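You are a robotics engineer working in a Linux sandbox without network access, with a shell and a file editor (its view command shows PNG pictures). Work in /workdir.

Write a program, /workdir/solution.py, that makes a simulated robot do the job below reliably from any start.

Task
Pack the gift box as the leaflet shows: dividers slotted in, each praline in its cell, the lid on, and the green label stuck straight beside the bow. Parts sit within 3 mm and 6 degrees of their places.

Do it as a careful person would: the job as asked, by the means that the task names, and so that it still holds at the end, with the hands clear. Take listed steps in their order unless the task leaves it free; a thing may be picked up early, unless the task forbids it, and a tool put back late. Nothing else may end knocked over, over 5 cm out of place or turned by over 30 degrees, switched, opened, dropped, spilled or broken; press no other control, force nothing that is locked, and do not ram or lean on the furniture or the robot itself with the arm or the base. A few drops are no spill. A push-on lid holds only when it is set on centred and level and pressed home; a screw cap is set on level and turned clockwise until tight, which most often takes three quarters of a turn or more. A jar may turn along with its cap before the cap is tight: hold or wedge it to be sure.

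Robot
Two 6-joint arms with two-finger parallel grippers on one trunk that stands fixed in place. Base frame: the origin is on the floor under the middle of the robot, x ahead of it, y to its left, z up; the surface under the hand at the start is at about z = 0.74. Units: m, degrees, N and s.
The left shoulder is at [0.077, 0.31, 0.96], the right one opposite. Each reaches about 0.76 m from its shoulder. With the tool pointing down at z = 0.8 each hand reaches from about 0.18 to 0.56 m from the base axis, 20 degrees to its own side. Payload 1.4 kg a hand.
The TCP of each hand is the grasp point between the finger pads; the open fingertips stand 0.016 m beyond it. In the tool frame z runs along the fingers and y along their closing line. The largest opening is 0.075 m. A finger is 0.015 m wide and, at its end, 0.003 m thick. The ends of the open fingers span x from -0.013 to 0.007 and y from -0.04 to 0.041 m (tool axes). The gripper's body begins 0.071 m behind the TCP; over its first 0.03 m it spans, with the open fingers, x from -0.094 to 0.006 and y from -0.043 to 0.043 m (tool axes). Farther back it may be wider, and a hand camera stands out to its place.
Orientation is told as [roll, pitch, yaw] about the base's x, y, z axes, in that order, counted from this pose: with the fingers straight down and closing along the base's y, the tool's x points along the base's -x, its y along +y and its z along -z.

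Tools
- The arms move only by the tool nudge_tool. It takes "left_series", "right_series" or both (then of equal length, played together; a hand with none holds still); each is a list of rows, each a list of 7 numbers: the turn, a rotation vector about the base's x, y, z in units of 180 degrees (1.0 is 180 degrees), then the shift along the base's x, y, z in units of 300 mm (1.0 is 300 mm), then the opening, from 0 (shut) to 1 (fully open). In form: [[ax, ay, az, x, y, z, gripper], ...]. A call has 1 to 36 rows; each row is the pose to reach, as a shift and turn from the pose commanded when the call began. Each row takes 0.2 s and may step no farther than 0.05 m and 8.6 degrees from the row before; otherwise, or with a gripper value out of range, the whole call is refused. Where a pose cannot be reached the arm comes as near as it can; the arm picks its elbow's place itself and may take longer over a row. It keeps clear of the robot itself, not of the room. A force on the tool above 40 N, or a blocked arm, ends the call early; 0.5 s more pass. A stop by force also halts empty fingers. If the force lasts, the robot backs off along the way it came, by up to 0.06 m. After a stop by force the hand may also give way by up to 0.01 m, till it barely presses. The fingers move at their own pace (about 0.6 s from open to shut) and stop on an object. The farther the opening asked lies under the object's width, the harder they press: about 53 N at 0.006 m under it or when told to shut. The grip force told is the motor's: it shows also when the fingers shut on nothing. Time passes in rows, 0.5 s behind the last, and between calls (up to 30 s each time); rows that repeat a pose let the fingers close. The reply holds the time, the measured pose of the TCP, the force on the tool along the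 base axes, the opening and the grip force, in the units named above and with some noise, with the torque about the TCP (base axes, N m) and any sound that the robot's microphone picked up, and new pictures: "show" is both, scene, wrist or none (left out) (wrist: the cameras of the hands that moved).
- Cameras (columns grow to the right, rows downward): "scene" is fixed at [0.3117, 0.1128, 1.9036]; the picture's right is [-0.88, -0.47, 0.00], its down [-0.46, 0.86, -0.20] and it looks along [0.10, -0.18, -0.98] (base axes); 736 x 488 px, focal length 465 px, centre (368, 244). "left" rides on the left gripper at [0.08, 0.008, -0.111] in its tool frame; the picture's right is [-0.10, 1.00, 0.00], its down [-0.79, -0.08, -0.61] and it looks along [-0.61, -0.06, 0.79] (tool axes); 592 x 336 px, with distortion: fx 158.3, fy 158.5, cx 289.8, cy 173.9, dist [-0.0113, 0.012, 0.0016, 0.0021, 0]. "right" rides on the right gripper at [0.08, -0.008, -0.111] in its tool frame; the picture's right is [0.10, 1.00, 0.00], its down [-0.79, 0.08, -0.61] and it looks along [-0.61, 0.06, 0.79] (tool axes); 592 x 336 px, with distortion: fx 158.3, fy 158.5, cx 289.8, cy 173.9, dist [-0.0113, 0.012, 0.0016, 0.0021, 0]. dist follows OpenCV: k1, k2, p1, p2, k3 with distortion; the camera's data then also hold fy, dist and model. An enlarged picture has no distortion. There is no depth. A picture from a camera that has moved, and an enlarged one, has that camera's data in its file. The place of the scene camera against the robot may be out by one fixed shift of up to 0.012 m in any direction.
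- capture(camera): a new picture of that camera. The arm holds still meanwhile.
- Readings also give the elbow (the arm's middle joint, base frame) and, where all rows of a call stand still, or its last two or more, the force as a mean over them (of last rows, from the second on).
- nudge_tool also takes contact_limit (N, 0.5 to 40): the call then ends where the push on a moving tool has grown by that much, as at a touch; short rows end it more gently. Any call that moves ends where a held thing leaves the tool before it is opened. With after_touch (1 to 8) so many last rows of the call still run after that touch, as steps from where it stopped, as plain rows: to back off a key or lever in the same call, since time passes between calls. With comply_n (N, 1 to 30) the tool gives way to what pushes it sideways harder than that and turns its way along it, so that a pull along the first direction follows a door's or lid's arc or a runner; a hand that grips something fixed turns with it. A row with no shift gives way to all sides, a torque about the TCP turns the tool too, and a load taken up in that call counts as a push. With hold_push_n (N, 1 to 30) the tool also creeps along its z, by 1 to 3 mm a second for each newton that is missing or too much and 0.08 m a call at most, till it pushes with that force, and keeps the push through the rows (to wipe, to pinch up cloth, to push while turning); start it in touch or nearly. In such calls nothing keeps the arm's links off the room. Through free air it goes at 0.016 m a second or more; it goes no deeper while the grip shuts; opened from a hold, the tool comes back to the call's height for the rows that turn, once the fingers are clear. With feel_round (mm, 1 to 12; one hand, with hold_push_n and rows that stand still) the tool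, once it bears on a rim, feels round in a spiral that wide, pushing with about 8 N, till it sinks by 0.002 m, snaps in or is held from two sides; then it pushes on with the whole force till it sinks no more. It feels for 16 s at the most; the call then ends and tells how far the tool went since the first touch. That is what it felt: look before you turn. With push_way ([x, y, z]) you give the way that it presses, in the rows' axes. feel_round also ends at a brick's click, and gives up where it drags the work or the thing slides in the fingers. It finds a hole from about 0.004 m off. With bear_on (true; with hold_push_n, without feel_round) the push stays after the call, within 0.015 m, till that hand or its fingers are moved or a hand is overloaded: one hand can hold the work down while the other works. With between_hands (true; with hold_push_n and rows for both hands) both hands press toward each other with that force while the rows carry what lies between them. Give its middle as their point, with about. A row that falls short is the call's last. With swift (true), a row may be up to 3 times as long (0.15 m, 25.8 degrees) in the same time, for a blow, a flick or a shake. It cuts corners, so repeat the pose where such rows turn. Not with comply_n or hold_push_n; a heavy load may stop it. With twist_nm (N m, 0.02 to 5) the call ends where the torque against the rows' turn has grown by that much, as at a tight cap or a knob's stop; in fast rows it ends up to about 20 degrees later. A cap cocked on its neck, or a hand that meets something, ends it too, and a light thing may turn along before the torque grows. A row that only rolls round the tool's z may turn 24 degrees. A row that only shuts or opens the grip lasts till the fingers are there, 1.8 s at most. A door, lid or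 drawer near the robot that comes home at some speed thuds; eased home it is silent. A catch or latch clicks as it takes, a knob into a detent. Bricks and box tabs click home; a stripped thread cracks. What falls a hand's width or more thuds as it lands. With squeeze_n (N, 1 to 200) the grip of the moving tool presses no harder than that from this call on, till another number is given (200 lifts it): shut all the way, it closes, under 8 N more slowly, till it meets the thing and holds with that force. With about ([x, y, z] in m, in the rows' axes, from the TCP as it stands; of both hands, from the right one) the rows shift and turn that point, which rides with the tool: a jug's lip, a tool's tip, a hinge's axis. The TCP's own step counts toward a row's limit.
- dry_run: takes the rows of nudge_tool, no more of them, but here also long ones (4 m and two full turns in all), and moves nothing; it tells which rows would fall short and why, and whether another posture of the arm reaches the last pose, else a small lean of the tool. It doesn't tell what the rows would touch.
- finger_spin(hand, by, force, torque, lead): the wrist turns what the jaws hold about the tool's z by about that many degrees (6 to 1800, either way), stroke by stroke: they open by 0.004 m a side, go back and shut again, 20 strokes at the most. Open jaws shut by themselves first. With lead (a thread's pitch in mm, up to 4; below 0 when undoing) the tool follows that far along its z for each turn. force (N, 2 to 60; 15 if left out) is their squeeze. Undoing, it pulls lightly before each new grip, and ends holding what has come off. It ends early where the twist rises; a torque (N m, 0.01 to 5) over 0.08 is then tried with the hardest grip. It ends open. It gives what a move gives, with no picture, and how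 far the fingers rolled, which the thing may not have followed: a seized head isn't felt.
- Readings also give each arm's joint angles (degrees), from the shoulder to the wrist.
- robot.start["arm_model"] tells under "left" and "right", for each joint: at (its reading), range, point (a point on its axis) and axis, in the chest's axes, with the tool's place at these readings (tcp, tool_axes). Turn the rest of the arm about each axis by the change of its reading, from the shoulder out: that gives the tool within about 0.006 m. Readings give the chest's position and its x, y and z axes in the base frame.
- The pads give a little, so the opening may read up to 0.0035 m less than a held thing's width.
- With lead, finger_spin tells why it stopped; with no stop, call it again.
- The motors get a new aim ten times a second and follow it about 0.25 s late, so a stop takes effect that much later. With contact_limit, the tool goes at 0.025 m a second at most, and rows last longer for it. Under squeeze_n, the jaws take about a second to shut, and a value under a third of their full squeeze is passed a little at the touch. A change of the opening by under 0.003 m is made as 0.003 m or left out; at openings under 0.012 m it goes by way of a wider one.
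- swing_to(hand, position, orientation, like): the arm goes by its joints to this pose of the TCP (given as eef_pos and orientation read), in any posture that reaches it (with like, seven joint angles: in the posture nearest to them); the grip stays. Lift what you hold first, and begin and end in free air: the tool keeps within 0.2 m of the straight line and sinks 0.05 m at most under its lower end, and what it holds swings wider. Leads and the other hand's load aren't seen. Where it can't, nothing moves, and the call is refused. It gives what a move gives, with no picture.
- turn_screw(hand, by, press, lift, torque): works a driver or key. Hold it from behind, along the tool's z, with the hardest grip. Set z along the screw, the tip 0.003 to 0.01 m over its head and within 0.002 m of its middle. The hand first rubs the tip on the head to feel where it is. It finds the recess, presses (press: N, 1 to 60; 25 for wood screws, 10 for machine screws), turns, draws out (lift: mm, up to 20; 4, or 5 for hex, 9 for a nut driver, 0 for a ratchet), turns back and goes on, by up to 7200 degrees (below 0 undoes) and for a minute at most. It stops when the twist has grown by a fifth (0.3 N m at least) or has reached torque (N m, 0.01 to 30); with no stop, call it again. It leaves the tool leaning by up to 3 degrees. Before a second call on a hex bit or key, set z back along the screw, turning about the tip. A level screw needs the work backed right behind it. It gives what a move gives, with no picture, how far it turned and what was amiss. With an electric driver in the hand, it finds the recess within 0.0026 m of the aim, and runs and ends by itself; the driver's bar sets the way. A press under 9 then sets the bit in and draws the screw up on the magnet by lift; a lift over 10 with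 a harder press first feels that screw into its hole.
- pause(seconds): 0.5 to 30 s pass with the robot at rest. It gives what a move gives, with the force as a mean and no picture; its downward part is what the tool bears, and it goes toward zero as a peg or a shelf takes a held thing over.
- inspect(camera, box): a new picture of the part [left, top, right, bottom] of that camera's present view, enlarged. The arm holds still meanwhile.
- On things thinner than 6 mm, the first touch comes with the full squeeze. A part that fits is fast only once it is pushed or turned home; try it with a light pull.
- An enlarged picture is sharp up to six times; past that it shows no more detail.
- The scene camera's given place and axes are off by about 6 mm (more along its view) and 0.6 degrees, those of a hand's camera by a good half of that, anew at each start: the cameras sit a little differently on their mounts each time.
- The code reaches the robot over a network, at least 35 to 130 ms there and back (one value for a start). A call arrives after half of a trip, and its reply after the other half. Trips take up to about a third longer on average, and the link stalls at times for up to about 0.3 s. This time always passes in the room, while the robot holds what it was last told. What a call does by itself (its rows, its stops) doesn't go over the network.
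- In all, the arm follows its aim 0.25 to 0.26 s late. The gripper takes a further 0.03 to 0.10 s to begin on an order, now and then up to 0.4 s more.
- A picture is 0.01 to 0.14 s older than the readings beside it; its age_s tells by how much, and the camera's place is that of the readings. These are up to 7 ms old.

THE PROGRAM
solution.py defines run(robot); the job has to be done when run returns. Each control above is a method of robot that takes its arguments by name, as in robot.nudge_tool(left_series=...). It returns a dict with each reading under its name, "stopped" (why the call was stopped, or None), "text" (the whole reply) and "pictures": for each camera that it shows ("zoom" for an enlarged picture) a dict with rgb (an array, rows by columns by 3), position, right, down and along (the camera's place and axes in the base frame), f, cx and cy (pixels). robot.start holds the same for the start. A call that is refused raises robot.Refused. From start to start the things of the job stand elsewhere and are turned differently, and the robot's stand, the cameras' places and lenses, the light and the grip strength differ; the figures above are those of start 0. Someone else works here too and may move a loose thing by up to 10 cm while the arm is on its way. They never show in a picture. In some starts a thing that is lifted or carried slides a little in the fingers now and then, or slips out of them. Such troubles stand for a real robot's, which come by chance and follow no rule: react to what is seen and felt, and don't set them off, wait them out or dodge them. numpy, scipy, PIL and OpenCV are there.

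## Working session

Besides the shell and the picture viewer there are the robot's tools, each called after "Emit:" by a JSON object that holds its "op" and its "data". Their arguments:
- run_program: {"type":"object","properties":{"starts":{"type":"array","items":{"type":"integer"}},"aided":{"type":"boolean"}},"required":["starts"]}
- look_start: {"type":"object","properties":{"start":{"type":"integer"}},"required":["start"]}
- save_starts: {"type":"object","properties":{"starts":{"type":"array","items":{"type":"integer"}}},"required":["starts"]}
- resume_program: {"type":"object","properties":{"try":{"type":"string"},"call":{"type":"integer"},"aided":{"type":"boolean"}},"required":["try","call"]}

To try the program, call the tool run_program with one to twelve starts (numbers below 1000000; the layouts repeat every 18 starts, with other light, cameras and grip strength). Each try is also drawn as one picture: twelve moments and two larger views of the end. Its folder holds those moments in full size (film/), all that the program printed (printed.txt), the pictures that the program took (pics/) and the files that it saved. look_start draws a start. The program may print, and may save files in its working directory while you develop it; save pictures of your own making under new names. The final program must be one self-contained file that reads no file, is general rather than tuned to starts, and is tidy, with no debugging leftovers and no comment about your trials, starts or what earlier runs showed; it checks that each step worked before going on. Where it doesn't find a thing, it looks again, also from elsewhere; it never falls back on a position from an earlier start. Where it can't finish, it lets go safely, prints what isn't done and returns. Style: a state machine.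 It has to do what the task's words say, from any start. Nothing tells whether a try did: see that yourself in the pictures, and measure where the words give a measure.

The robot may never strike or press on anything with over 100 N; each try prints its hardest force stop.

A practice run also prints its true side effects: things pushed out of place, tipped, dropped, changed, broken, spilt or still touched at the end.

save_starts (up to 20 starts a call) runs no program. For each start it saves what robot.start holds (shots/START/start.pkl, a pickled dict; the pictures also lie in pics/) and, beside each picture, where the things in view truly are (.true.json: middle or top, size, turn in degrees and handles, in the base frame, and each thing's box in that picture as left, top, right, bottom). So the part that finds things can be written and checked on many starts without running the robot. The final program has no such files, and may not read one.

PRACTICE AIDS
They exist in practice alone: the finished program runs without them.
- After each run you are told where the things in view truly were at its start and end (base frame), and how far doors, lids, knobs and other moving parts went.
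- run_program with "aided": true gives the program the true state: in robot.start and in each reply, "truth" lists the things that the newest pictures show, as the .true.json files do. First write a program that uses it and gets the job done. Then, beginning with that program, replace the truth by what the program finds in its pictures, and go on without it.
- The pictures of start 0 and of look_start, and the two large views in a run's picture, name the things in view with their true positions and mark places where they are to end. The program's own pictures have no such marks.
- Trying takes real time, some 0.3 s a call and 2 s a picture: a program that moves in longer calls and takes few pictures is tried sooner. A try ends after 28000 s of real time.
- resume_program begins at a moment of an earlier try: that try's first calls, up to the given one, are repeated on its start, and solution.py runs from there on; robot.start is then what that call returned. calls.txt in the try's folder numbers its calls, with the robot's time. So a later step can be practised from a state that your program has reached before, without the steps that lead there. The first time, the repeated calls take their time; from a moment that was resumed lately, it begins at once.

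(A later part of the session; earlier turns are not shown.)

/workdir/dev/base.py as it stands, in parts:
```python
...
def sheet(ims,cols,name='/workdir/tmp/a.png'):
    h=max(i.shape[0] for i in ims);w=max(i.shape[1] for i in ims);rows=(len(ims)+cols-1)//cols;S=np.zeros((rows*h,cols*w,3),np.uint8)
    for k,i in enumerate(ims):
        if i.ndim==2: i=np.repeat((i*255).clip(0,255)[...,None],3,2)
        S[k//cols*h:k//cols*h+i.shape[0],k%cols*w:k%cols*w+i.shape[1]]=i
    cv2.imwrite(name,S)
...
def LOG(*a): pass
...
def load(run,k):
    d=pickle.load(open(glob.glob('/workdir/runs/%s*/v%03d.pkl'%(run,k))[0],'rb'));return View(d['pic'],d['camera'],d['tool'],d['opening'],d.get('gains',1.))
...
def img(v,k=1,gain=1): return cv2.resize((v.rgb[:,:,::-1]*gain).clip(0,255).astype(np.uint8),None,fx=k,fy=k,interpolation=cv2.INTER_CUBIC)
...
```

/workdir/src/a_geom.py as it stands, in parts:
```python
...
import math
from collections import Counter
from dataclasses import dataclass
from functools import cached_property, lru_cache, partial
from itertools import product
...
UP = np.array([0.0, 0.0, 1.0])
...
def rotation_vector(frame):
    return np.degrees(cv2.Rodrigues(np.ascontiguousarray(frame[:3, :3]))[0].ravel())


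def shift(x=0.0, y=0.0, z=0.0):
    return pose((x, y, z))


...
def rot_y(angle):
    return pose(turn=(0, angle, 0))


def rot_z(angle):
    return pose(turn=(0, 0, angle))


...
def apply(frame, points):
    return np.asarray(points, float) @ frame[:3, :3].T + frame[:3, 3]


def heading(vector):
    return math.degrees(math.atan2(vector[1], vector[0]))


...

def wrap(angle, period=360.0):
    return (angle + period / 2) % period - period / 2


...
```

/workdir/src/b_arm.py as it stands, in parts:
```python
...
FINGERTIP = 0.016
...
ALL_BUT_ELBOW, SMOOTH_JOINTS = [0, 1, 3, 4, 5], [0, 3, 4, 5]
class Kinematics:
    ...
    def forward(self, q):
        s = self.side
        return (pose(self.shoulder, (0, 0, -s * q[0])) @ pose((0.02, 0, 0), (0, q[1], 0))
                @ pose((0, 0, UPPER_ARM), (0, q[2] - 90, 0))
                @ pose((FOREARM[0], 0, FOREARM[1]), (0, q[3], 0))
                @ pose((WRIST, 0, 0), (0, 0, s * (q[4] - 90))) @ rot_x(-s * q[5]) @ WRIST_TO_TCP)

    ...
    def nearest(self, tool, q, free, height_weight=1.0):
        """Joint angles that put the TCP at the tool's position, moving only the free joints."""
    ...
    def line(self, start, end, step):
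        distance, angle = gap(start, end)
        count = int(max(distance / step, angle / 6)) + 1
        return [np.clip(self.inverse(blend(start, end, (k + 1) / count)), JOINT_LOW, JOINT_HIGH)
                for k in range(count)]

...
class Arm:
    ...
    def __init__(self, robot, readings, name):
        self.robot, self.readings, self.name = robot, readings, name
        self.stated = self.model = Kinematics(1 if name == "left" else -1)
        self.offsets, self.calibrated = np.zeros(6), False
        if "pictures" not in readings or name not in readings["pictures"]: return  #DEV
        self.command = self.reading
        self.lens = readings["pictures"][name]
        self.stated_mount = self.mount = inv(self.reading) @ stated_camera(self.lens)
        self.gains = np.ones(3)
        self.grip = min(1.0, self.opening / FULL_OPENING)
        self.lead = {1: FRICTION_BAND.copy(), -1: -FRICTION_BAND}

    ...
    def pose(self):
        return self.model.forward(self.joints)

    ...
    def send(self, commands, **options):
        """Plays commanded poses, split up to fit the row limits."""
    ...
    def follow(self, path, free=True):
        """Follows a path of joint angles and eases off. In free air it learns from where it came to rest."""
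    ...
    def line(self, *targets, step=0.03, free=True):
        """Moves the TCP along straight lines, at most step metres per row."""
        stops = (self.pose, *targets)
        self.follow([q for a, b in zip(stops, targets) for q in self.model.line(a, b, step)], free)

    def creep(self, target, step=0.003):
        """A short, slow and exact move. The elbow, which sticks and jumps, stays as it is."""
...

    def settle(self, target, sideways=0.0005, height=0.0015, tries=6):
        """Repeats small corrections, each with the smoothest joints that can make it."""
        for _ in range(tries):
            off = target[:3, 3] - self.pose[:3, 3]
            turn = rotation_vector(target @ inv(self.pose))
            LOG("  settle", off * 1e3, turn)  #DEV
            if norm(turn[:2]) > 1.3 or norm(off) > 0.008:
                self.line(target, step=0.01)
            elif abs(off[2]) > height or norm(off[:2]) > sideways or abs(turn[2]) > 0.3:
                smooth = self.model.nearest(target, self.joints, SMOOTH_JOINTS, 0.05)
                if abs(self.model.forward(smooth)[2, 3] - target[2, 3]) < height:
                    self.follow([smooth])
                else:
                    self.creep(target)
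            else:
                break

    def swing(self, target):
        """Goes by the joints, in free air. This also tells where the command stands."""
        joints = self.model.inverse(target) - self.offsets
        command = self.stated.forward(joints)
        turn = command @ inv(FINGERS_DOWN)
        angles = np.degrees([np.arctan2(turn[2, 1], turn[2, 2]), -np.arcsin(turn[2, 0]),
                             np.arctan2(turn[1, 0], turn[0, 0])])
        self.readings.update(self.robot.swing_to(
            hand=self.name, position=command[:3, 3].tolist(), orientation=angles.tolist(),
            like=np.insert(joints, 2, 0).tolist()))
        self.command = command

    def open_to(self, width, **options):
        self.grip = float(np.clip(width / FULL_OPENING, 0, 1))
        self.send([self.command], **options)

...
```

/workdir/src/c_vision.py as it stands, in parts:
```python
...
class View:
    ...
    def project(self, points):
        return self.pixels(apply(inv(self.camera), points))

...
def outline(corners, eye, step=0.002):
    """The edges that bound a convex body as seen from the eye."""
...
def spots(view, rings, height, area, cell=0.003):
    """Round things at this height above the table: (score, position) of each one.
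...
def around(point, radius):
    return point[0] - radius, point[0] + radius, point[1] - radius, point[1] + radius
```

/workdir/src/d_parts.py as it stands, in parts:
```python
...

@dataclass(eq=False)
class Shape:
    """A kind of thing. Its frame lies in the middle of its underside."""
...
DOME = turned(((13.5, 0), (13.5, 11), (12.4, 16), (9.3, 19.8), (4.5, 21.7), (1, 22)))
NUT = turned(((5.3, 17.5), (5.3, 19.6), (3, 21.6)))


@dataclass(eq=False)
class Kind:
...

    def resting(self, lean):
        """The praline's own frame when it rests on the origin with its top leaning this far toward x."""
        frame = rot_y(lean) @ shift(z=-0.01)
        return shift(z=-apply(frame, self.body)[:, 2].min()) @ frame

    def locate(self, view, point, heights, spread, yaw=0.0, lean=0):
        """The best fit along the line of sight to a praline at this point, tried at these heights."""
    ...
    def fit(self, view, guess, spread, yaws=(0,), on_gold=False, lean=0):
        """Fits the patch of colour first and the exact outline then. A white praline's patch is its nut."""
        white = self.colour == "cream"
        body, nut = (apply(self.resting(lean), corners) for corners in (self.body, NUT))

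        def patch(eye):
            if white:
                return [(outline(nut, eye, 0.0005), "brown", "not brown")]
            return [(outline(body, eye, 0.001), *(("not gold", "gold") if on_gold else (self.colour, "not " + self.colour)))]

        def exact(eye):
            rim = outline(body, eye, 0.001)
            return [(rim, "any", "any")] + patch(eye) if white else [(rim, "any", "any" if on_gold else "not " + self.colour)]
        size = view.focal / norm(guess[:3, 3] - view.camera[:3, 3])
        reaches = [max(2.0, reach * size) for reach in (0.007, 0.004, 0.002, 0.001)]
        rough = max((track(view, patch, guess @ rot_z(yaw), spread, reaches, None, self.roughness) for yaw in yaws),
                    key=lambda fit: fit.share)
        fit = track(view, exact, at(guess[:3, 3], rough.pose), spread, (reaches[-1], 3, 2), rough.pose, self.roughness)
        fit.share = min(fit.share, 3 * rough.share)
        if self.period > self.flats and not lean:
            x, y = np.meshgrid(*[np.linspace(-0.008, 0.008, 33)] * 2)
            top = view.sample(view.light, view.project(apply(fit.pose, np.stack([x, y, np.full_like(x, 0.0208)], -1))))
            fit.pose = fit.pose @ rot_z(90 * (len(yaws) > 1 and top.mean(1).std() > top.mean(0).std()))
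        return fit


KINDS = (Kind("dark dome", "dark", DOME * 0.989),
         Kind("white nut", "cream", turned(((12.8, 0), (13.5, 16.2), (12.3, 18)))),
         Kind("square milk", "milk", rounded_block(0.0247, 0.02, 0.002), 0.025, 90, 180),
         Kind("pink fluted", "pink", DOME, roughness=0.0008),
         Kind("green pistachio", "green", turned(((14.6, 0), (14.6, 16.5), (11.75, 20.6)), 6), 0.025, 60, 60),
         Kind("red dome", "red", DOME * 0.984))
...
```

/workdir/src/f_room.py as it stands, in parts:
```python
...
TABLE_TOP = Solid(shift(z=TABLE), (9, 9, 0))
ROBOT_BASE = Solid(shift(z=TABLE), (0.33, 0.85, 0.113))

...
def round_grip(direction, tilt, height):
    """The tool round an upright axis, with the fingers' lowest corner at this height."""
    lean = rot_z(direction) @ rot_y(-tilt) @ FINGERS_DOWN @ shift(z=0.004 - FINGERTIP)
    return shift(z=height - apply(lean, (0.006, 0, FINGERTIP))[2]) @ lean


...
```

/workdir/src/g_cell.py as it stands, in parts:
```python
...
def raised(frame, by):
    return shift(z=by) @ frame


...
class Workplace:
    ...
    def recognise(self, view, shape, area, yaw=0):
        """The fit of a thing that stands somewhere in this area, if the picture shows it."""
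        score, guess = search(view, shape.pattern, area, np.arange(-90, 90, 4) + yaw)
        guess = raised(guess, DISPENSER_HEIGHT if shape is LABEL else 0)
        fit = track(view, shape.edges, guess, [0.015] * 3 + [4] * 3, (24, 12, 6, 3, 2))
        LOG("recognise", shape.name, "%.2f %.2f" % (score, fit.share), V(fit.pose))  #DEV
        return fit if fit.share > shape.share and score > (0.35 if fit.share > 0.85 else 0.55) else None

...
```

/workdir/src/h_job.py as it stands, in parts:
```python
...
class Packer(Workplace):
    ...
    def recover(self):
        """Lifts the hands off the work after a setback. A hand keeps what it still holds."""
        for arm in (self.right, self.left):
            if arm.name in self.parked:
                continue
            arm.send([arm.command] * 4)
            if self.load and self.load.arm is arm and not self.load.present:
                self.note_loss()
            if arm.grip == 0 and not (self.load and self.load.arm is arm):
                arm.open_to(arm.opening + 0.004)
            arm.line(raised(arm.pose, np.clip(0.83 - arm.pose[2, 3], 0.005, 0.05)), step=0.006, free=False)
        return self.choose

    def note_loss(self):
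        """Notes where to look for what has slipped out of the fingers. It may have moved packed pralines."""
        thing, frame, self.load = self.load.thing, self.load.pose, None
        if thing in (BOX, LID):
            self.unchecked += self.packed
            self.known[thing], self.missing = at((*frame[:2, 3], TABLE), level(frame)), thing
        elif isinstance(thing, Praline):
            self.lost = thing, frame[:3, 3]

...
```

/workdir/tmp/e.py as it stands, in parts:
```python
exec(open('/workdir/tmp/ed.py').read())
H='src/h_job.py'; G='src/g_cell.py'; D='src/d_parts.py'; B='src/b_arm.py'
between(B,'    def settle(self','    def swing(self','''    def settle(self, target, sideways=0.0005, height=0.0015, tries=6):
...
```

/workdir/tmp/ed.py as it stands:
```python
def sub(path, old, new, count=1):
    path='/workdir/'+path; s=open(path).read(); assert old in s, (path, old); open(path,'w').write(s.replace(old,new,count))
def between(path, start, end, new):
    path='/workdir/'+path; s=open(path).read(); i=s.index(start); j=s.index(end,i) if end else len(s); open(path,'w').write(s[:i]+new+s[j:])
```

```bash
cd /workdir && cat src/c_vision.py; cat dev/base.py; cat tmp/tilt1.py; cat tmp/closeviews.py
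```

```text
# ---------------------------------------------------------------------------- pictures

# Ranges of log(red / green), log(blue / green) and lightness against the picture's bright parts.
COLOURS = {
    "any": ((-9, 9), (-9, 9), (-1, 9)),
    "hand": ((-0.25, 0.25), (-0.5, 0.3), (-1, 0.55)),
    "reddish": ((0.33, 9), (-0.5, 0.4)),
    "maroon": ((0.3, 9), (-0.11, 0.4), (-1, 0.65)),
    "lining": ((0.74, 9), (-0.3, 0.4), (-1, 0.3)),
    "veiled": ((0.12, 9), (-0.12, 0.4), (-1, 0.62)),
    "gold": ((0.0, 0.5), (-9, -0.68)),
    "wood": ((0.2, 0.62), (-0.68, -0.24)),
    "label": ((-9, -0.38), (-9, -0.7)),
    "dark": ((0.07, 0.3), (-0.27, 0.0), (-1, 0.38)),
    "milk": ((0.2, 0.46), (-0.46, -0.19), (0.12, 0.62)),
    "brown": ((0.18, 0.7), (-0.6, -0.03)),
    "cream": ((-0.03, 0.11), (-0.3, -0.12), (0.55, 9)),
    "pink": ((0.3, 0.75), (-0.04, 0.25), (0.36, 9)),
    "green": ((-0.42, -0.15), (-0.8, -0.35)),
    "red": ((1.05, 9), (-9, 9)),
}


class View:
    """An undistorted picture with its camera's pose and soft masks of the parts' colours."""

    def __init__(self, picture, camera=None, tool=None, opening=FULL_OPENING, gains=1.0):
        self.rgb = (picture["rgb"] * gains).astype(np.float32)
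        self.size = np.array(self.rgb.shape[1::-1])
        self.focal = picture["f"]
        self.centre = np.array([picture["cx"], picture["cy"]]) - 0.5
        self.camera = stated_camera(picture) if camera is None else camera
        self.tool, self.opening = tool, opening
        NOTE_VIEW(self, picture, gains)  #DEV
        soft = cv2.GaussianBlur(self.rgb, (0, 0), 0.8) + 4
        self.u, self.v = np.log(soft[..., 0] / soft[..., 1]), np.log(soft[..., 2] / soft[..., 1])
        self.light = soft.mean(2) / np.percentile(soft[::4, ::4].mean(2), 90)
        self.masks = {}

    def pixels(self, seen):
        return seen[..., :2] / np.maximum(seen[..., 2:], 1e-3) * self.focal + self.centre

    def project(self, points):
        return self.pixels(apply(inv(self.camera), points))

    def holds(self, pixels, border=0):
        return ((pixels >= border) & (pixels <= self.size - 1 - border)).all(-1)

    @staticmethod
    def sample(image, pixels):
        pixels = pixels.astype(np.float32)
        return cv2.remap(image, pixels[..., 0], pixels[..., 1], cv2.INTER_LINEAR)

    def mask(self, name):
        """A colour's soft mask; 'not a b' is whatever shows neither colour."""
        if name not in self.masks:
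            first, *others = name.split()
            self.masks[name] = (np.prod([1 - self.mask(other) for other in others], axis=0)
                                if first == "not" else self.tinted(*COLOURS[first]))
        return self.masks[name]

    def tinted(self, u, v, light=(0, 9)):
        """How well each pixel lies within these ranges of redness, blueness and lightness."""
        mask = 1.0
        for image, (low, high), soft in ((self.u, u, 0.03), (self.v, v, 0.03), (self.light, light, 0.03)):
            mask = mask * ramp(image, low - soft, low + soft) * ramp(-image, -high - soft, -high + soft)
        return mask

    @cached_property
    def clear(self):
        """What the camera's own hand does not hide."""
        clear = np.ones(self.rgb.shape[:2], np.float32)
        for body in hand_bodies(self.opening) if self.tool is not None else ():
            cv2.fillConvexPoly(clear, cv2.convexHull(self.project(apply(self.tool, body)).astype(np.int32)), 0)
        return cv2.erode(clear, np.ones((9, 9)))


def stated_camera(picture):
    left, _, right = np.linalg.svd(np.array([picture["right"], picture["down"], picture["along"]]).T)
    camera = pose(picture["position"])
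    camera[:3, :3] = left @ right
    return camera


def edge(start, end, inward, step=0.002, trim=0.002):
    """Rows of (point, direction, way to the inside) along a straight edge of a model."""
    start, end = np.array(start, float), np.array(end, float)
    length, direction = norm(end - start), unit(end - start)
    along = np.linspace(trim, length - trim, max(1, int(length / step)))[:, None]
    return np.hstack([start + along * direction, np.tile([*direction, *inward], (len(along), 1))])


def outline(corners, eye, step=0.002):
    """The edges that bound a convex body as seen from the eye."""
    middle = corners.mean(0)
    forward = unit(middle - eye)
    across = np.linalg.svd(forward[None])[2][1:]
    flat = (corners - eye) @ across.T / ((corners - eye) @ forward)[:, None]
    ring = corners[cv2.convexHull(flat.astype(np.float32), returnPoints=False).ravel()]
    return np.vstack([edge(a, b, middle - a, step, min(step, norm(b - a)) / 2)
                      for a, b in zip(ring, np.roll(ring, 1, axis=0))])


def find_steps(view, pixels, normals, inside, outside, reach):
    """Along each normal, the place where the inside colour gives way to the outside one."""
    offsets = np.arange(-reach - 4, reach + 4.01, 0.5)
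    lines = pixels[:, None] + normals[:, None] * offsets[:, None]
    count, rows = len(offsets) - 16, np.arange(len(pixels))

    def moved(values, by):
        return values[:, 8 + by:8 + by + count]
    inner, outer, colours = (view.sample(image, lines) for image in (inside, outside, view.rgb))
    match = np.minimum(moved(inner, -6) + moved(inner, -4), moved(outer, 4) + moved(outer, 6)) / 2
    contrast = norm(moved(colours, 2) - moved(colours, -2), axis=2)
    score = (match > 0.5) * match * contrast / (contrast + 15) * (1 - 0.3 * np.abs(offsets[8:-8]) / reach)
    best = score.argmax(1)
    profile = colours[rows[:, None], best[:, None] + np.arange(3, 14)]
    change = profile[:, -1] - profile[:, 0]
    slope = np.maximum((np.diff(profile, axis=1) * change[:, None]).sum(2), 0) ** 2
    offset = offsets[best + 8] + slope @ (np.arange(10) / 2 - 2.25) / (slope.sum(1) + 1e-9)
    found = pixels + normals * offset[:, None]
    return found, (score[rows, best] > 0) & view.holds(found, 4) & (norm(change, axis=1) > 8)


@dataclass
class Fit:
    pose: np.ndarray
    covariance: np.ndarray
    hits: int
    share: float


def as_vector(frame):
    return np.r_[frame[:3, 3], rotation_vector(frame)]


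def track(view, model, guess, spread, reaches=(16, 8, 4, 2, 2), start=None, roughness=0.0):
    """Fits a model's edges to a picture, given a guess with this spread in its own axes.

    model(eye) lists (edge rows, inside colour, outside colour) as seen from the eye.
    The true edges may stray from the model's by the roughness.
    """
    prior = inv(view.camera) @ guess
    tolerance = max(0.9, roughness * view.focal / max(prior[2, 3], 0.05))
    seen, stiffness = prior if start is None else inv(view.camera) @ start, np.diag(1 / np.square(spread))
    for reach in reaches:
        matches, total = [], 0
        for rows, inside, outside in model(inv(seen)[:3, 3]):
            pixels, ahead, inward = (view.pixels(apply(seen, rows[:, :3] + 1e-4 * step))
                                     for step in (0, rows[:, 3:6], unit(rows[:, 6:9])))
            normals = unit(ahead - pixels)[:, ::-1] * [1, -1]
            normals *= np.sign(((pixels - inward) * normals).sum(1))[:, None]
            found, good = find_steps(view, pixels, normals, view.mask(inside), view.mask(outside), max(reach, 1.5 * tolerance))
            shown = view.holds(pixels, 4) & (view.sample(view.clear, pixels[None])[0] > 0.5)
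            matches.append(np.hstack([rows[:, :3], found, normals])[good & shown])
            total += shown.sum()
        points, found, normals = np.split(np.vstack(matches), [3, 5], axis=1)
        for turn in range(6):
            scale = max(tolerance - 0.5, 0.4 * reach / 2 ** turn, reach / 10)
            moved = apply(seen, points)
            misses = ((view.pixels(moved) - found) * normals).sum(1)
            by_shift = np.c_[normals, -(normals * moved[:, :2]).sum(1) / moved[:, 2]]
            by_shift = by_shift * (view.focal / moved[:, 2:]) @ seen[:3, :3]
            slopes = np.c_[by_shift, np.radians(np.cross(points, by_shift))]
            weights = 1 / (1 + (misses / scale) ** 2) ** 2 / (6 * scale ** 2)
            curvature = slopes.T @ (slopes * weights[:, None]) + stiffness
            step = np.linalg.solve(curvature, slopes.T @ (weights * misses) + stiffness @ as_vector(inv(prior) @ seen))
            seen = seen @ pose(-step[:3], -step[3:])
    hits = int((np.abs(misses) < tolerance).sum())
    TRACE(view, points, found, misses, seen)  #DEV
    return Fit(view.camera @ seen, inv(curvature), hits, hits / max(total, 20))


def search(view, pattern, area, yaws, cell=0.003):
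    """Where a flat pattern shows best on the table: (score, pose).

    The pattern lists (colour, height, weight, region(x, y)); area is (x0, x1, y0, y1).
    """
    radius, layers = pattern
    x, y = np.meshgrid(np.arange(area[0] - radius, area[1] + radius, cell),
                       np.arange(area[2] - radius, area[3] + radius, cell), indexing="ij")
    maps = []
    for colour, height, _, _ in layers:
        pixels = view.project(np.stack([x, y, np.full_like(x, TABLE + height)], -1))
        maps.append(view.sample(view.mask(colour) * view.clear, pixels))
    steps = np.arange(-int(radius / cell), int(radius / cell) + 1) * cell
    u, v = np.meshgrid(steps, steps, indexing="ij")
    scores = []
    for yaw in np.radians(yaws):
        local = u * np.cos(yaw) + v * np.sin(yaw), v * np.cos(yaw) - u * np.sin(yaw)
        regions = [region(*local).astype(np.float32) for _, _, _, region in layers]
        scores.append(sum(cv2.filter2D(image, -1, region * layer[2] / region.sum())
                          for image, region, layer in zip(maps, regions, layers)))
    scores = np.array(scores) * ((x >= area[0]) & (x <= area[1]) & (y >= area[2]) & (y <= area[3]))
    way, i, j = np.unravel_index(scores.argmax(), scores.shape)
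    return float(scores.max()), pose((x[i, j], y[i, j], TABLE), UP * yaws[way])


def spots(view, rings, height, area, cell=0.003):
    """Round things at this height above the table: (score, position) of each one.

    rings lists (colour, radius, weight); they are circles that face the camera.
    """
    x, y = np.meshgrid(np.arange(area[0], area[1], cell), np.arange(area[2], area[3], cell), indexing="ij")
    seen = apply(inv(view.camera), np.stack([x, y, np.full_like(x, TABLE + height)], -1)).astype(np.float32)
    right = unit(np.cross(seen, [0, 1, 0]))
    down = unit(np.cross(seen, right))
    score = 0
    for colour, radius, weight in rings:
        mask = view.mask(colour) * view.clear
        for angle in np.radians(np.arange(0, 360, 40)):
            pixels = view.pixels(seen + radius * (np.cos(angle) * right + np.sin(angle) * down))
            score = score + view.sample(mask, pixels) * weight / 9
    score = cv2.GaussianBlur(score, (0, 0), 0.5) * view.holds(view.pixels(seen), 8) * (seen[..., 2] > 0.05)
    found = []
    while score.max() > 0.55:
        k = np.unravel_index(score.argmax(), score.shape)
        near = np.hypot(x - x[k], y - y[k]) < 0.024
        peak = near * np.maximum(score - 0.8 * score[k], 0)
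        found.append((float(score[k]), np.array([np.average(x, weights=peak), np.average(y, weights=peak), TABLE])))
        score[near] = 0
    return found


def within(length, width, x0=0.0, y0=0.0):
    return lambda x, y: (np.abs(x - x0) <= length / 2) & (np.abs(y - y0) <= width / 2)


def band(length, width, thickness):
    outer, inner = within(length, width), within(length - 2 * thickness, width - 2 * thickness)
    return lambda x, y: outer(x, y) & ~inner(x, y)


def around(point, radius):
    return point[0] - radius, point[0] + radius, point[1] - radius, point[1] + radius
# loads the src modules into the caller's namespace: exec(open('/workdir/dev/base.py').read())
import glob,pickle,json,sys,time
for _f in sorted(glob.glob('/workdir/src/*.py')): exec(compile(open(_f).read(),_f,'exec'))
np.set_printoptions(precision=2,suppress=True,linewidth=200)
LAST={}
def TRACE(view,points,found,misses,seen): LAST.update(view=view,points=points,found=found,misses=misses,seen=seen)
def drawn(k=1,box=None):
    im=cv2.resize(LAST['view'].rgb[:,:,::-1].clip(0,255).astype(np.uint8),None,fx=k,fy=k,interpolation=cv2.INTER_CUBIC)
    for q,m in zip(LAST['found'],LAST['misses']): cv2.circle(im,tuple(int(round(c)) for c in (q+.5)*k-.5),1 if k>1 else 0,(0,255,0) if abs(m)<.9 else (255,0,255),-1)
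    return im if box is None else im[box[1]*k:box[3]*k,box[0]*k:box[2]*k]
def read_pose(rd,h):
    r,p,y=rd[h+'_orientation']; return at(rd[h+'_eef_pos'],rot_z(y)@rot_y(p)@rot_x(r)@FINGERS_DOWN)
def sheet(ims,cols,name='/workdir/tmp/a.png'):
    h=max(i.shape[0] for i in ims);w=max(i.shape[1] for i in ims);rows=(len(ims)+cols-1)//cols;S=np.zeros((rows*h,cols*w,3),np.uint8)
    for k,i in enumerate(ims):
        if i.ndim==2: i=np.repeat((i*255).clip(0,255)[...,None],3,2)
        S[k//cols*h:k//cols*h+i.shape[0],k%cols*w:k%cols*w+i.shape[1]]=i
    cv2.imwrite(name,S)
def NOTE_VIEW(v,p,g): pass
def LOG(*a): pass
def V(T): return np.round(as_vector(T)*([1e3]*3+[1]*3),1).tolist()
def load(run,k):
    d=pickle.load(open(glob.glob('/workdir/runs/%s*/v%03d.pkl'%(run,k))[0],'rb'));return View(d['pic'],d['camera'],d['tool'],d['opening'],d.get('gains',1.))
def ck(run,n):
    class R: calls=0
    fixed={k:v for k,v in globals().items() if isinstance(v,(Shape,Divider)) or isinstance(v,type)}
    fixed.update({'K%d'%i:v for i,v in enumerate(KINDS)});fixed.update({'C%d'%i:v for i,v in enumerate(CELLS)});fixed.update({'S%d'%i:v for i,v in enumerate(SHORT_DIVIDERS)});fixed['robot']=R()
    class U(pickle.Unpickler):
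        def persistent_load(self,k): return fixed[k]
    return U(open(glob.glob('/workdir/runs/%s*/ck%03d.pkl'%(run,n))[0],'rb')).load()[0]
def img(v,k=1,gain=1): return cv2.resize((v.rgb[:,:,::-1]*gain).clip(0,255).astype(np.uint8),None,fx=k,fy=k,interpolation=cv2.INTER_CUBIC)
def wire(im,v,T,size,col=(255,255,0),k=1):
    c=cuboid(*size);p=((v.project(apply(T,c))+.5)*k-.5)*16
    for i in range(8):
        for b in (1,2,4):
            if not i&b: cv2.line(im,tuple(int(x) for x in p[i]),tuple(int(x) for x in p[i|b]),col,1,cv2.LINE_AA,4)
    return im
exec(open('/workdir/dev/base.py').read())
O=pickle.load(open('/workdir/tmp/closeviews.pkl','rb'))
def tilt(T): return np.degrees(np.arccos(T[2,2]))
seen=set()
for run,k,ki,p,sh,t in O:
    key=(run,tuple(t['centre']))
    if t['tilt']<5 or key in seen: continue
    seen.add(key); kind=KINDS[ki]; v=load(run,k); t0=time.time()
    P=np.array(p[:3])/1e3; ray=P+UP*.011-v.camera[:3,3]; P=P+ray*(.741-P[2])/ray[2]
    yaws=np.arange(0,kind.flats or 1,15); ys=15 if kind.flats else .1
    a=kind.fit(v,pose(P,UP*p[5]),(.015,.015,.008,15,15,ys),yaws)
    fs=[kind.fit(v,pose(P+UP*.011)@rot_z(d)@rot_y(18)@rot_z(p[5]-d)@shift(z=-.011),(.015,.015,.008,6,6,ys),yaws) for d in range(0,360,60)]
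    b=max(fs,key=lambda f:f.share); ex=t['centre'][2]*1e3
    s=lambda f:'%.2f t%2.0f d%4.0f z%5.1f'%(f.share,tilt(f.pose),heading(f.pose[:3,2]),apply(f.pose,(0,0,t['size'][2]/2 if 0 else .0105))[2]*1e3-ex)
    print(run[-3:],k,kind.name[:5],'t%d'%t['tilt'],'old %.2f z%5.1f'%(sh,p[2]+10.5-ex),'| free',s(a),'| multi',s(b),'| %.1fs'%(time.time()-t0))
# collects first close views of unmoved pralines: (run,k,kind index,logged pose,share,truth)
exec(open('/workdir/dev/base.py').read())
import re,os
T=pickle.load(open('/workdir/tmp/truth_pralines.pkl','rb')); out=[]
for d in sorted(glob.glob('/workdir/runs/03[0235]_start*')):
    run=os.path.basename(d); s=int(run.split('start')[1])%18; L=open(d+'/log.txt').read(); touched=set(); last=None
    for l in L.splitlines():
        m=re.match(r'\[(\d+)\] praline (\w+) \w+ \d+ ([\d.]+) (\[.*\])',l)
        if m:
            p=eval(m.group(4)); ki=[k.name.split()[0] for k in KINDS].index(m.group(2))
            c=[t for t in T[s] if t['name'].startswith(m.group(2)) and norm(np.array(t['centre'][:2])*1e3-p[:2])<22]
            last=tuple(c[0]['centre']) if c else None
            if c and last not in touched and os.path.exists(d+'/v%03d.pkl'%int(m.group(1))): out.append((run,int(m.group(1)),ki,p,float(m.group(3)),c[0]))
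        if re.match(r'\[\d+\] (take |raked)',l) and last: touched.add(last)
pickle.dump(out,open('/workdir/tmp/closeviews.pkl','wb')); print(len(out),sum(o[5]['tilt']>5 for o in out))
for ki in range(6):
    u=[o for o in out if o[2]==ki and o[5]['tilt']<5]; t=[o for o in out if o[2]==ki and o[5]['tilt']>=5]
    f=lambda q:np.percentile([o[4] for o in q],[0,10,50,90]).round(2) if q else ''
    g=lambda q:np.percentile([o[3][2]-o[5]['foot_top_z'][0]*1e3 for o in q],[0,10,50,90,100]).round(1) if q else ''
    print(KINDS[ki].name,len(u),f(u),g(u),'| tilted',len(t),f(t),g(t))
```

```bash
cd /workdir && cat dev/trace.py; cat tmp/t6.py; cat tmp/checkdata.py; cat dev/drop.py dev/exp_drop1.py; cat tmp/sum.sh tmp/lg.sh
```

```text
# ---- dev only
import pickle, time, os, io
np.set_printoptions(precision=2, suppress=True, linewidth=200)
VIEWS = []; COUNT = [0]; DEV = {}
def NOTE_VIEW(view, picture, gains):
    view.index = DEV['robot'].calls
    pickle.dump(dict(pic={k: v for k, v in picture.items()}, camera=view.camera, tool=view.tool, opening=view.opening, gains=gains), open('v%03d.pkl' % view.index, 'wb'))
def TRACE(view, points, found, misses, seen):
    im = view.rgb[:, :, ::-1].clip(0,255).astype(np.uint8).copy()
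    for q, m in zip(found, misses): im[int(round(q[1])), int(round(q[0]))] = (0, 255, 0) if abs(m) < .9 else (255, 0, 255)
    COUNT[0] += 1; cv2.imwrite('t%03d_%03d.jpg' % (view.index, COUNT[0]), im, [1, 93])
def V(T): return np.round(as_vector(T) * ([1e3] * 3 + [1] * 3), 1).tolist()
def LOG(*a):
    with open('log.txt', 'a') as f: print('[%d]' % DEV['robot'].calls, *a, file=f)
class WATCH:
    def __init__(self, robot): self.inner, self.calls, self.start, self.Refused = robot, 0, robot.start, robot.Refused; DEV['robot'] = self
    def __getattr__(self, name):
        def call(**k):
            self.calls += 1; r = getattr(self.inner, name)(**k)
            if r.get('stopped'): LOG('STOPPED', r['stopped'])
            if r.get('truth'): DEV['truth'] = r['truth']; pickle.dump(r['truth'], open('truth%03d.pkl' % self.calls, 'wb'))
            for line in r['text'].splitlines():
                if not line.startswith(('time_s', 'left_', 'right_', 'chest', 'left joints allow', 'right joints allow', 'taken')) and name != 'inspect': LOG('TEXT', line[:200])
            return r
        return call
def FIXED():
    d = {k: v for k, v in globals().items() if isinstance(v, (Shape, Divider))}
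    d.update({'K%d' % i: v for i, v in enumerate(KINDS)}); d.update({'C%d' % i: v for i, v in enumerate(CELLS)}); d.update({'S%d' % i: v for i, v in enumerate(SHORT_DIVIDERS)})
    d.update({k: v for k, v in globals().items() if isinstance(v, type) and v.__module__ == Shape.__module__}); d['robot'] = DEV['robot']
    return d
def CHECKPOINT(robot, job, state):
    ids = {id(v): k for k, v in FIXED().items()}
    class P(pickle.Pickler):
        def persistent_id(self, o): return ids.get(id(o))
    name = getattr(state, 'func', state).__name__
    DEV['state'] = name; DEV.setdefault('visits', Counter())[name] += 1
    LOG('STATE', name, job.left.readings.get('time_s'), round(time.time() - DEV.setdefault('t0', time.time())))
    with open('ck%03d.pkl' % robot.calls, 'wb') as f: P(f, 2).dump((job, name, robot.calls))
def RESUME(robot, job, state):
    if not os.path.exists('/workdir/dev/resume.txt') or robot.start.get('time_s') == 0: return job, state
    fixed = FIXED()
    class U(pickle.Unpickler):
        def persistent_load(self, k): return fixed[k]
    path, *name = open('/workdir/dev/resume.txt').read().split()
    old, was, robot.calls = U(open(path, 'rb')).load()
    old.left.readings.update({k: v for k, v in robot.start.items() if k.startswith(('left_', 'right_', 'time'))})
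    for k, v in job.__dict__.items(): old.__dict__.setdefault(k, v)
    return old, getattr(old, name[0] if name else was)
def SHOT(arm, points, border=.01): return arm.look(points, border)
def SCENE(job, P, size):
    r = DEV['robot']
    if 'scene' not in DEV: DEV['scene'] = View(r.capture(camera='scene')['pictures']['scene'])
    v = DEV['scene']; u = v.project(P); w = max(30, .65 * size * v.focal / norm(P - v.camera[:3, 3])); u = np.clip(u, [w, w * .663], v.size - [w, w * .663])
    p = r.inspect(camera='scene', box=[int(x) for x in (u[0] - w, u[1] - w * .663, u[0] + w, u[1] + w * .663)])['pictures']['zoom']
    cv2.imwrite('s%03d.png' % r.calls, p['rgb'][:, :, ::-1])
def FINAL(self):
    SCENE(self, self.known[PACKAGE][:3, 3], .25)
def TRUE(self, cell):
    t = DEV.get('truth')
    if not t: return ''
    box = [x for x in t if x['name'] == 'praline box']
    if not box: return ''
    pts = [x['centre'] for x in t if 'divider' in x['name'] or x['name'] == 'praline box']
    yaw = box[0]['yaw']; yaw += 180 * (abs(wrap(yaw - yaw_of(self.known[BOX]))) > 90)
    if abs(wrap(yaw - yaw_of(self.known[BOX]))) < 1: yaw += np.clip(wrap(yaw_of(self.known[BOX]) - yaw), -.5, .5)
    B = pose(np.mean(pts, 0) if len(pts) == 7 else box[0]['centre'], UP * yaw) @ cell.pose
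    for x in t:
        p = apply(inv(B), x['centre'])
        if cell.kind.name in x['name'] and norm(p[:2]) < .02: return 'TRUE', (p[:2] * 1e3).round(1).tolist(), x['tilt'], round(wrap(x['yaw'] - yaw, 90 if cell.kind.flats == 90 else 60))
    return ''
exec(open('/workdir/dev/base.py').read())
C=pickle.load(open('/workdir/tmp/checkdata.pkl','rb'))
for o in C:
    kind=KINDS[o['kind']]; v=load(o['run'],o['kc']); frame=o['frame']; r=[]
    for g in (True,False):
        f=kind.fit(v,frame,(0.004,0.004,0.0003,0.3,0.3,8 if kind.flats else 0.1),np.arange(0,kind.flats or 1,15),g); r.append((f.share,*np.array(V(inv(frame)@f.pose))[[0,1,5]]))
    o['r']=np.array(r)
pickle.dump(C,open('/workdir/tmp/checkdata.pkl','wb'))
for k in range(6):
    R=np.array([o['r'] for o in C if o['kind']==k]); print(KINDS[k].name,len(R),np.percentile(R[:,0,0],[0,10,50]),np.percentile(R[:,1,0],[0,10,50]),'diff',np.percentile(norm(R[:,0,1:3]-R[:,1,1:3],axis=1),[50,90,100]))
for o in C:
    if o['r'][0,0]<.55: print(o['run'],o['kc'],o['kind'],o['r'][0],o['r'][1])
exec(open('/workdir/dev/base.py').read())
import re,os
out=[]
for d in sorted(glob.glob('/workdir/runs/03[35]_start*')):
    run=os.path.basename(d); L=open(d+'/log.txt').read().splitlines()
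    for i,l in enumerate(L):
        if '] check ' not in l: continue
        kc=int(l[1:l.index(']')]); j=max(k for k in range(i) if 'STATE' in L[k]); n0=int(L[j][1:L[j].index(']')]); j=min(k for k in range(i,len(L)) if 'STATE' in L[k]); n1=int(L[j][1:L[j].index(']')])
        cell=ck(run,n0).unchecked[0]; B=ck(run,n1).known[BOX]
        B=track(load(run,kc-1),box_edges,B,[.005]*3+[1.5]*3,(16,8,4,2,2)).pose
        out.append(dict(run=run,kc=kc,kind=KINDS.index(cell.kind),frame=B@cell.pose,line=l))
pickle.dump(out,open('/workdir/tmp/checkdata.pkl','wb')); print(len(out))
# dev only: lets things fall on purpose, to exercise the recovery code. DROPS = {(state, visit): (share of the path, least rows)}
_send = Arm.send
def send(self, commands, **options):
    key = (DEV.get('state'), DEV.get('visits', {}).get(DEV.get('state')))
    if key in DROPS and self.grip == 0 and len(commands) >= DROPS[key][1]:
        share = DROPS.pop(key)[0]; k = int((len(commands) - 3) * share); width = self.opening
        poses = commands[:k + 3]; rows = []
        for i, p in enumerate(poses):
            rows.append([*rotation_vector(p @ inv(self.command)) / 180, *(p[:3, 3] - self.command[:3, 3]) / 0.3, 0. if i < k else min(1, (width + .012) / .075)])
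        try:
            self.readings.update(self.robot.nudge_tool(**{self.name + '_series': np.array(rows).tolist()}))
        except self.robot.Refused as e:
            LOG('DROP refused', e); return _send(self, commands, **options)
        self.command = poses[-1]
        _send(self, [self.command])
        LOG('DROP', key, V(self.pose)); SCENE(None, self.pose[:3, 3] * (1, 1, 0) + UP * .75, .3)
        raise Setback('dropped on purpose')
    return _send(self, commands, **options)
Arm.send = send
DROPS = {('place_praline', 2): (.55, 12), ('place_praline', 5): (.7, 12), ('place_praline', 9): (.8, 12), ('place_praline', 13): (.65, 12), ('stage_praline', 4): (.5, 10)}
#!/bin/bash
# sum.sh run [pattern]
for d in /workdir/runs/$1_start*; do echo "== $(basename $d)"; grep "SETB\|DROP\|${2:-check \|stray\|raked\|in cell\|final\|lid rel}" $d/log.txt | sed "s/, 0\.0\|, -0\.0//g; s/SETBACK/!!/; s/; the commanded.*//; s/ praline//" | cut -c1-150; done
#!/bin/bash
# lg.sh run_start from to [exclude]
grep -v "${4:-settle\|STATE choose}" /workdir/runs/$1/log.txt | awk -F'[][]' -v a=$2 -v b=$3 '$2>=a && $2<=b' | sed "s/, -\?0\.0\]/]/; s/, -\?0\.0, -\?0\.0//; s/ praline//; s/; the commanded.*//; s/STATE \([a-z_]*\) .*/>\1/" | cut -c1-${W:-130}
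```

```bash
cd /workdir && cp -r src tmp/src_before_037 && cat > tmp/e1.py <<'EOF'
exec(open('/workdir/tmp/ed.py').read())
sub('src/a_geom.py','from collections import Counter\n','from collections import Counter\nfrom contextlib import suppress\n')
sub('src/a_geom.py','''def wrap(angle''','''def tilt_of(frame):
    return heading((frame[2, 2], norm(frame[:2, 2])))


def wrap(angle''')
sub('src/b_arm.py','''            self.command = self.reading
            self.swing(self.pose)
''','''            self.command = self.reading
            self.anchor()
''')
sub('src/b_arm.py','''        """Goes by the joints, in free air. This also tells where the command stands."""''','''        """Goes by the joints, in free air."""''')
sub('src/b_arm.py','''    def open_to(self''','''    def anchor(self):
        """A stop shifts the commands of both arms. A swing on the spot gives this one a known command."""
        with suppress(self.robot.Refused):
            self.swing(self.pose)

    def open_to(self''')
between('src/b_arm.py','    def settle(','    def swing(','''    def settle(self, target, sideways=0.0005, height=0.0015, tries=8):
        """Repeats small corrections, each with the smoothest joints that can make it, ever less strictly."""
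        for count in range(tries):
            ease = 1 + max(count - 2, 0) / 3
            off = target[:3, 3] - self.pose[:3, 3]
            turn = rotation_vector(target @ inv(self.pose))
            LOG("  settle", off * 1e3, turn)  #DEV
            if norm(turn[:2]) > 1.3 * ease or norm(off) > 0.008:
                self.line(target, step=0.01)
            elif max(abs(off[2]) / height, norm(off[:2]) / sideways, abs(turn[2]) / 0.3) > ease:
                smooth = self.model.nearest(target, self.joints, SMOOTH_JOINTS, 0.05)
                if abs(self.model.forward(smooth)[2, 3] - target[2, 3]) < height * ease:
                    self.follow([smooth])
                else:
                    self.creep(target)
            else:
                break

''')
between('src/h_job.py','        for arm in (self.right, self.left):\n            if arm.name in self.parked:','    def note_loss','''        for arm in (self.right, self.left):
            if arm.name not in self.parked:
                arm.send([arm.command] * 4)
                if self.load and self.load.arm is arm and not self.load.present:
                    self.note_loss()
                if arm.grip == 0 and not (self.load and self.load.arm is arm):
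                    arm.open_to(arm.opening + 0.004)
                arm.line(raised(arm.pose, np.clip(0.83 - arm.pose[2, 3], 0.005, 0.05)), step=0.006, free=False)
            arm.anchor()
        return self.choose

''')
sub('src/g_cell.py','score > (0.35 if fit.share > 0.85 else 0.55)','score + 0.6 * fit.share > 0.82')
sub('src/f_room.py','(0.33, 0.85, 0.113)','(0.36, 0.85, 0.128)')
sub('src/f_room.py','''    return shift(z=height - apply(lean, (0.006, 0, FINGERTIP))[2]) @ lean''','''    return shift(z=height - apply(lean, [(0.006, 0, FINGERTIP), (-0.005, 0, FINGERTIP)])[:, 2].min()) @ lean''')

# ---- praline model
between('src/d_parts.py','    def resting(','        def patch(eye)','''    def locate(self, view, point, heights, yaw=0.0, on_gold=False):
        """The best fit along the line of sight to a praline at this point, tried at these heights.

        The further a praline would lean, the clearer that must fit better than an upright one.
        """
        ray = point + UP * self.spot_height - view.camera[:3, 3]
        guesses = [pose(point + ray * (height - point[2]) / ray[2], UP * yaw) for height in heights]
        yaws, spin, fits = np.arange(0, self.flats or 1, 15), 15 if self.flats else 0.1, []
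        for guess in guesses:
            if not fits or fits[-1].share < 0.8:
                fits.append(self.fit(view, guess, (0.015, 0.015, 0.008, 1, 1, spin), yaws, on_gold))
        upright = max(fits, key=lambda fit: fit.share)
        for lean, ways, doubt in ((18, 6, 0.9), (45, 8, 0.75), (90, 12, 0.75), (180, 1, 0.75)):
            middle = guesses[fits.index(upright)] @ shift(z=0.003) @ MIDDLE
            for way in range(0, 360, 360 // ways) if max(fit.share for fit in fits) < doubt else ():
                fit = self.fit(view, middle @ rot_z(way) @ rot_y(lean) @ inv(MIDDLE), (0.012, 0.012, 0.012, 8, 8, spin),
                               yaws if lean != 90 else (0,), on_gold)
                tilt = tilt_of(fit.pose)
                if tilt > 7 and fit.share > upright.share + 0.03 + min(tilt, 90) / 700:
                    fits.append(fit)
        return max(fits, key=lambda fit: fit.share)

    def fit(self, view, guess, spread, yaws=(0,), on_gold=False):
        """Fits the patch of colour first and the exact outline then. A white praline's patch is its nut."""
        white, body = self.colour == "cream", self.body

''')
sub('src/d_parts.py','outline(nut, eye','outline(NUT, eye')
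sub('src/d_parts.py','if self.period > self.flats and not lean:','if self.period > self.flats and len(yaws) > 1:')
sub('src/d_parts.py','(len(yaws) > 1 and top.mean(1).std() > top.mean(0).std())','(top.mean(1).std() > top.mean(0).std())')
sub('src/d_parts.py','''(3, 21.6)))
''','''(3, 21.6)))
MIDDLE = shift(z=0.01)
''')
sub('src/c_vision.py','@dataclass\nclass Fit','@dataclass(eq=False)\nclass Fit')
EOF
python3 tmp/e1.py && cat > tmp/tilt2.py <<'EOF'
exec(open('/workdir/dev/base.py').read())
O=pickle.load(open('/workdir/tmp/closeviews.pkl','rb')); print(len(O)); seen=set(); n=0; T0=time.time()
for run,k,ki,p,sh,t in O:
    key=(run,tuple(t['centre']))
    if key in seen: continue
    seen.add(key); kind=KINDS[ki]; v=load(run,k); t0=time.time(); last=np.array(p[:3])/1e3; n+=1
    near=[q for _,q in kind.spots(v,around(last,.04))]; point=min(near,key=lambda q:norm(q-last),default=last)
    f=kind.locate(v,point,.74+np.array([0,.005,-.005,.012,-.012]),p[5])
    if abs(tilt_of(f.pose)-t['tilt'])>7 or f.share<.7:
        print(run[-3:],k,kind.name[:5],'true t%d'%t['tilt'],'old %.2f'%sh,'new %.2f t%d z%.1f'%(f.share,tilt_of(f.pose),apply(f.pose,(0,0,.0105))[2]*1e3-t['centre'][2]*1e3),'%.1fs'%(time.time()-t0))
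print(n,time.time()-T0)
EOF
timeout 550 python3 tmp/tilt2.py
```

```text
354
t32 441 pink  true t0 old 0.00 new 0.00 t0 z-6.3 2.4s
t41 267 squar true t0 old 0.60 new 0.72 t32 z-18.9 6.2s
t41 271 dark  true t23 old 0.81 new 0.81 t0 z-4.9 0.7s
t64 462 dark  true t21 old 0.79 new 0.80 t0 z-1.8 0.9s
t68 449 squar true t0 old 0.00 new 0.00 t0 z0.5 5.6s
t74 428 white true t0 old 0.70 new 0.70 t0 z-5.9 2.9s
105 630 pink  true t12 old 0.86 new 0.94 t21 z-2.8 0.6s
106 284 squar true t0 old 0.00 new 0.00 t0 z0.5 5.7s
t98 411 squar true t0 old 0.81 new 0.89 t7 z0.2 2.8s
t98 494 pink  true t0 old 0.00 new 0.00 t0 z-5.5 2.4s
175 127.32004427909851
```

```bash
cd /workdir && grep -n "praline dark\|stray\|check \|SETBACK" runs/035_start105/log.txt | cut -c1-140 | head -40; grep -n "check green\|in hand" runs/035_start106/log.txt | cut -c1-140 | sed -n 1,20p
```

```text
169:[192] SETBACK a divider stands 15 mm high
253:[286] check square milk 1.00 [0.8, -0.4, 0.2, 0.0, -0.0, 1.3] 
256:[289] praline dark dome 1 0.95 [484.9, 143.6, 740.9, -0.2, 0.1, -0.0]
268:[301] praline dark dome 1 1.00 [309.8, 32.5, 739.8, -0.0, -0.0, -26.8]
284:[315] check dark dome 0.70 [-0.4, -0.5, 0.1, 0.0, -0.0, -0.0] 
314:[343] check red dome 0.52 [-0.1, 0.1, 0.0, -0.0, 0.0, -0.0] 
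348:[374] check pink fluted 1.00 [-0.5, -0.1, 0.0, 0.0, -0.0, -0.0] 
379:[402] check white nut 0.86 [0.9, -0.1, -0.1, 0.0, -0.0, -0.0] 
416:[441] check green pistachio 1.00 [0.9, 2.4, 0.0, -0.0, 0.0, 60.0] 
431:[455] check green pistachio 1.00 [-0.7, -0.0, -0.1, -0.0, -0.0, -0.1] 
462:[486] check square milk 1.00 [-0.5, -0.5, 0.2, -0.0, 0.0, 0.3] 
465:[489] praline dark dome 1 0.55 [485.1, 71.4, 740.9, 0.0, -0.1, 0.0]
476:[495] SETBACK stopped in row 5 (left hand): the held thing left the tool; the commanded pose is now the measured one
482:[502] stray dark dome 0.63 [-96.8, 19.4, 1.5, -3.3, 8.6, -152.7] 0
513:[532] check red dome 0.62 [-0.9, 0.8, 0.0, -0.0, -0.0, -0.0] 
516:[535] praline dark dome 1 0.46 [478.5, 20.5, 744.5, -0.0, 0.0, 0.0]
517:[537] SETBACK the dark dome praline is not where it was
521:[542] praline dark dome 1 0.52 [481.2, 15.2, 748.2, 0.1, 0.1, -0.0]
527:[547] SETBACK the fingers missed the praline
531:[552] praline dark dome 1 0.51 [496.8, 19.6, 750.7, 0.0, 0.0, -0.0]
532:[554] praline dark dome 1 0.50 [501.4, 23.5, 746.4, 0.1, 0.0, -0.0]
544:[565] praline dark dome 1 0.61 [323.1, 45.3, 725.2, 0.3, 0.2, 16.2]
545:[567] praline dark dome 1 0.56 [320.7, 41.0, 728.4, 0.2, 0.1, 16.2]
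566:[587] check dark dome 0.29 [0.4, -3.9, 0.0, 0.0, 0.0, 0.0] 
567:[587] SETBACK the dark dome praline is not in its cell
573:[592] stray dark dome 0.38 [-96.3, 17.2, 3.3, 0.4, 2.5, -153.2] 0
574:[621] SETBACK a praline is not to be seen
580:[627] stray dark dome 0.47 [-90.8, 16.5, 11.6, -4.5, -3.3, -152.8] 0
614:[658] check pink fluted 1.00 [0.0, -1.4, 0.0, 0.0, 0.0, 0.0] 
645:[687] check white nut 0.66 [0.3, -0.4, -0.1, 0.0, -0.0, -0.0] 
680:[720] check green pistachio 0.98 [-0.0, 2.3, -0.1, -0.0, -0.0, 0.2] 
694:[732] check green pistachio 0.67 [-1.1, -0.2, -0.1, 0.0, 0.0, -0.5] 
697:[732] SETBACK there is no way to reach a praline
701:[734] SETBACK there is no way to reach a praline
705:[736] SETBACK there is no way to reach a praline
709:[738] SETBACK there is no way to reach a praline
713:[740] SETBACK there is no way to reach a praline
717:[742] SETBACK there is no way to reach a praline
721:[744] SETBACK there is no way to reach a praline
725:[746] SETBACK there is no way to reach a praline
247:[273] in hand 0.92 [0.0, -0.7, -0.1, -0.3, -0.0, 0.0]
285:[312] in hand 0.82 [0.2, -0.7, 0.5, -1.7, -0.0, -0.9]
315:[340] in hand 0.76 [-0.1, -0.8, 0.0, -1.5, -0.0, 0.0]
349:[373] in hand 0.99 [0.1, -0.2, -0.1, -0.4, 0.0, -0.0]
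384:[405] in hand 0.93 [0.1, 0.6, 0.6, 1.4, -0.1, -0.0]
419:[439] in hand 0.89 [0.1, -0.6, -0.3, -2.0, 0.0, -0.6]
427:[447] check green pistachio 0.43 [-0.8, -0.2, 0.0, -0.0, -0.0, 6.9] 
443:[461] check green pistachio 0.44 [-0.2, -0.5, 0.0, 0.0, 0.0, 2.6] 
465:[479] in hand 0.92 [-0.4, -1.2, -0.1, 1.0, -0.1, 0.0]
497:[508] in hand 0.88 [-0.4, -0.4, -0.3, -1.0, -0.0, -0.0]
533:[543] in hand 0.80 [-0.4, -0.7, 0.2, -1.3, -0.1, 0.1]
619:[624] in hand 1.00 [-0.1, 0.3, -0.1, -0.3, -0.0, -0.0]
650:[652] in hand 0.92 [0.1, 0.1, 0.5, 2.5, -0.1, 0.0]
686:[687] in hand 0.64 [-0.1, 0.4, -0.2, -1.4, -0.0, -0.3]
696:[696] check green pistachio 1.00 [0.6, 0.3, 0.0, 0.0, 0.0, -0.2] 
711:[710] lid in hand 0.85 [-0.0, -0.1, 0.1, -0.2, -0.0, -0.1]
732:[738] label in hand 0.90 [0.3, -1.6, -1.7, -0.3, 1.1, 0.9]
739:[742] label in hand 0.90 [-0.5, 0.6, -0.1, -0.1, 0.4, 0.1]
749:[750] label in hand 0.90 [0.1, -0.3, 0.2, 0.0, -0.0, -0.0]
```

```bash
cd /workdir && cat > tmp/tilt3.py <<'EOF'
exec(open('/workdir/dev/base.py').read())
ims=[]
def show(v,kind,f):
    im=img(v,1,1.3); rows=outline(kind.body,apply(inv(f.pose),v.camera[:3,3]),.001)
    for q in v.project(apply(f.pose,rows[:,:3])): im[int(np.clip(q[1],0,335)),int(np.clip(q[0],0,591))]=(0,255,0)
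    ims.append(im[:,120:470])
cases=[('035_start105',k,0,p,0) for k,p in ((489,(485,71)),(535,(478,20)),(542,(481,15)),(554,(501,23)),(565,(323,45)),(567,(320,41)))]+[('035_start105',587,0,None,1),('035_start106',447,4,None,1),('035_start106',461,4,None,1),('035_start105',732,4,None,1),('035_start105',687,1,None,1)]
O=pickle.load(open('/workdir/tmp/closeviews.pkl','rb')); cases+=[(o[0],o[1],o[2],o[3][:2],0) for o in O if o[0].endswith('t41') and o[1]==267]
for run,k,ki,p,g in cases:
    v=load(run,k); kind=KINDS[ki]
    if p is None:
        r=v.camera[:3,:3]@np.r_[(v.size/2-v.centre)/v.focal,1]; c=v.camera[:3,3]; last=c+r*(.752-c[2])/r[2]; last[2]=.74
    else: last=np.array([*p,740])/1e3
    near=[q for _,q in kind.spots(v,around(last,.04))]; point=min(near,key=lambda q:norm(q-last),default=last)
    t0=time.time(); f=kind.locate(v,point,.74+np.array([0.004] if g else [0,.005,-.005,.012,-.012]),0,g)
    print(run,k,kind.name,len(near),'%.2f t%d'%(f.share,tilt_of(f.pose)),apply(f.pose,(0,0,.01))*1e3,'%.1f'%(time.time()-t0)); show(v,kind,f)
sheet(ims,4)
EOF
python3 tmp/tilt3.py
```

```text
035_start105 489 dark dome 1 0.90 t23 [485.47  70.69 750.52] 0.9
035_start105 535 dark dome 1 0.82 t96 [481.85  18.91 749.34] 2.4
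035_start105 542 dark dome 1 0.64 t44 [482.05  15.85 756.88] 2.5
035_start105 554 dark dome 1 0.62 t18 [513.03  36.37 738.21] 2.4
035_start105 565 dark dome 1 0.87 t89 [313.13  32.05 752.21] 2.4
035_start105 567 dark dome 1 0.82 t89 [313.47  31.87 752.15] 2.4
035_start105 587 dark dome 0 0.84 t94 [278.1  -96.94 759.98] 2.1
035_start106 447 green pistachio 1 0.95 t37 [ 290.84 -147.39  763.06] 0.8
035_start106 461 green pistachio 1 0.95 t36 [ 289.97 -146.84  762.71] 0.9
035_start105 732 green pistachio 1 1.00 t0 [ 416.74 -174.53  753.74] 0.1
035_start105 687 white nut 1 0.81 t0 [ 311.5  -118.13  753.48] 0.5
032_start41 267 square milk 1 0.96 t177 [451.42 284.57 751.93] 4.4
```

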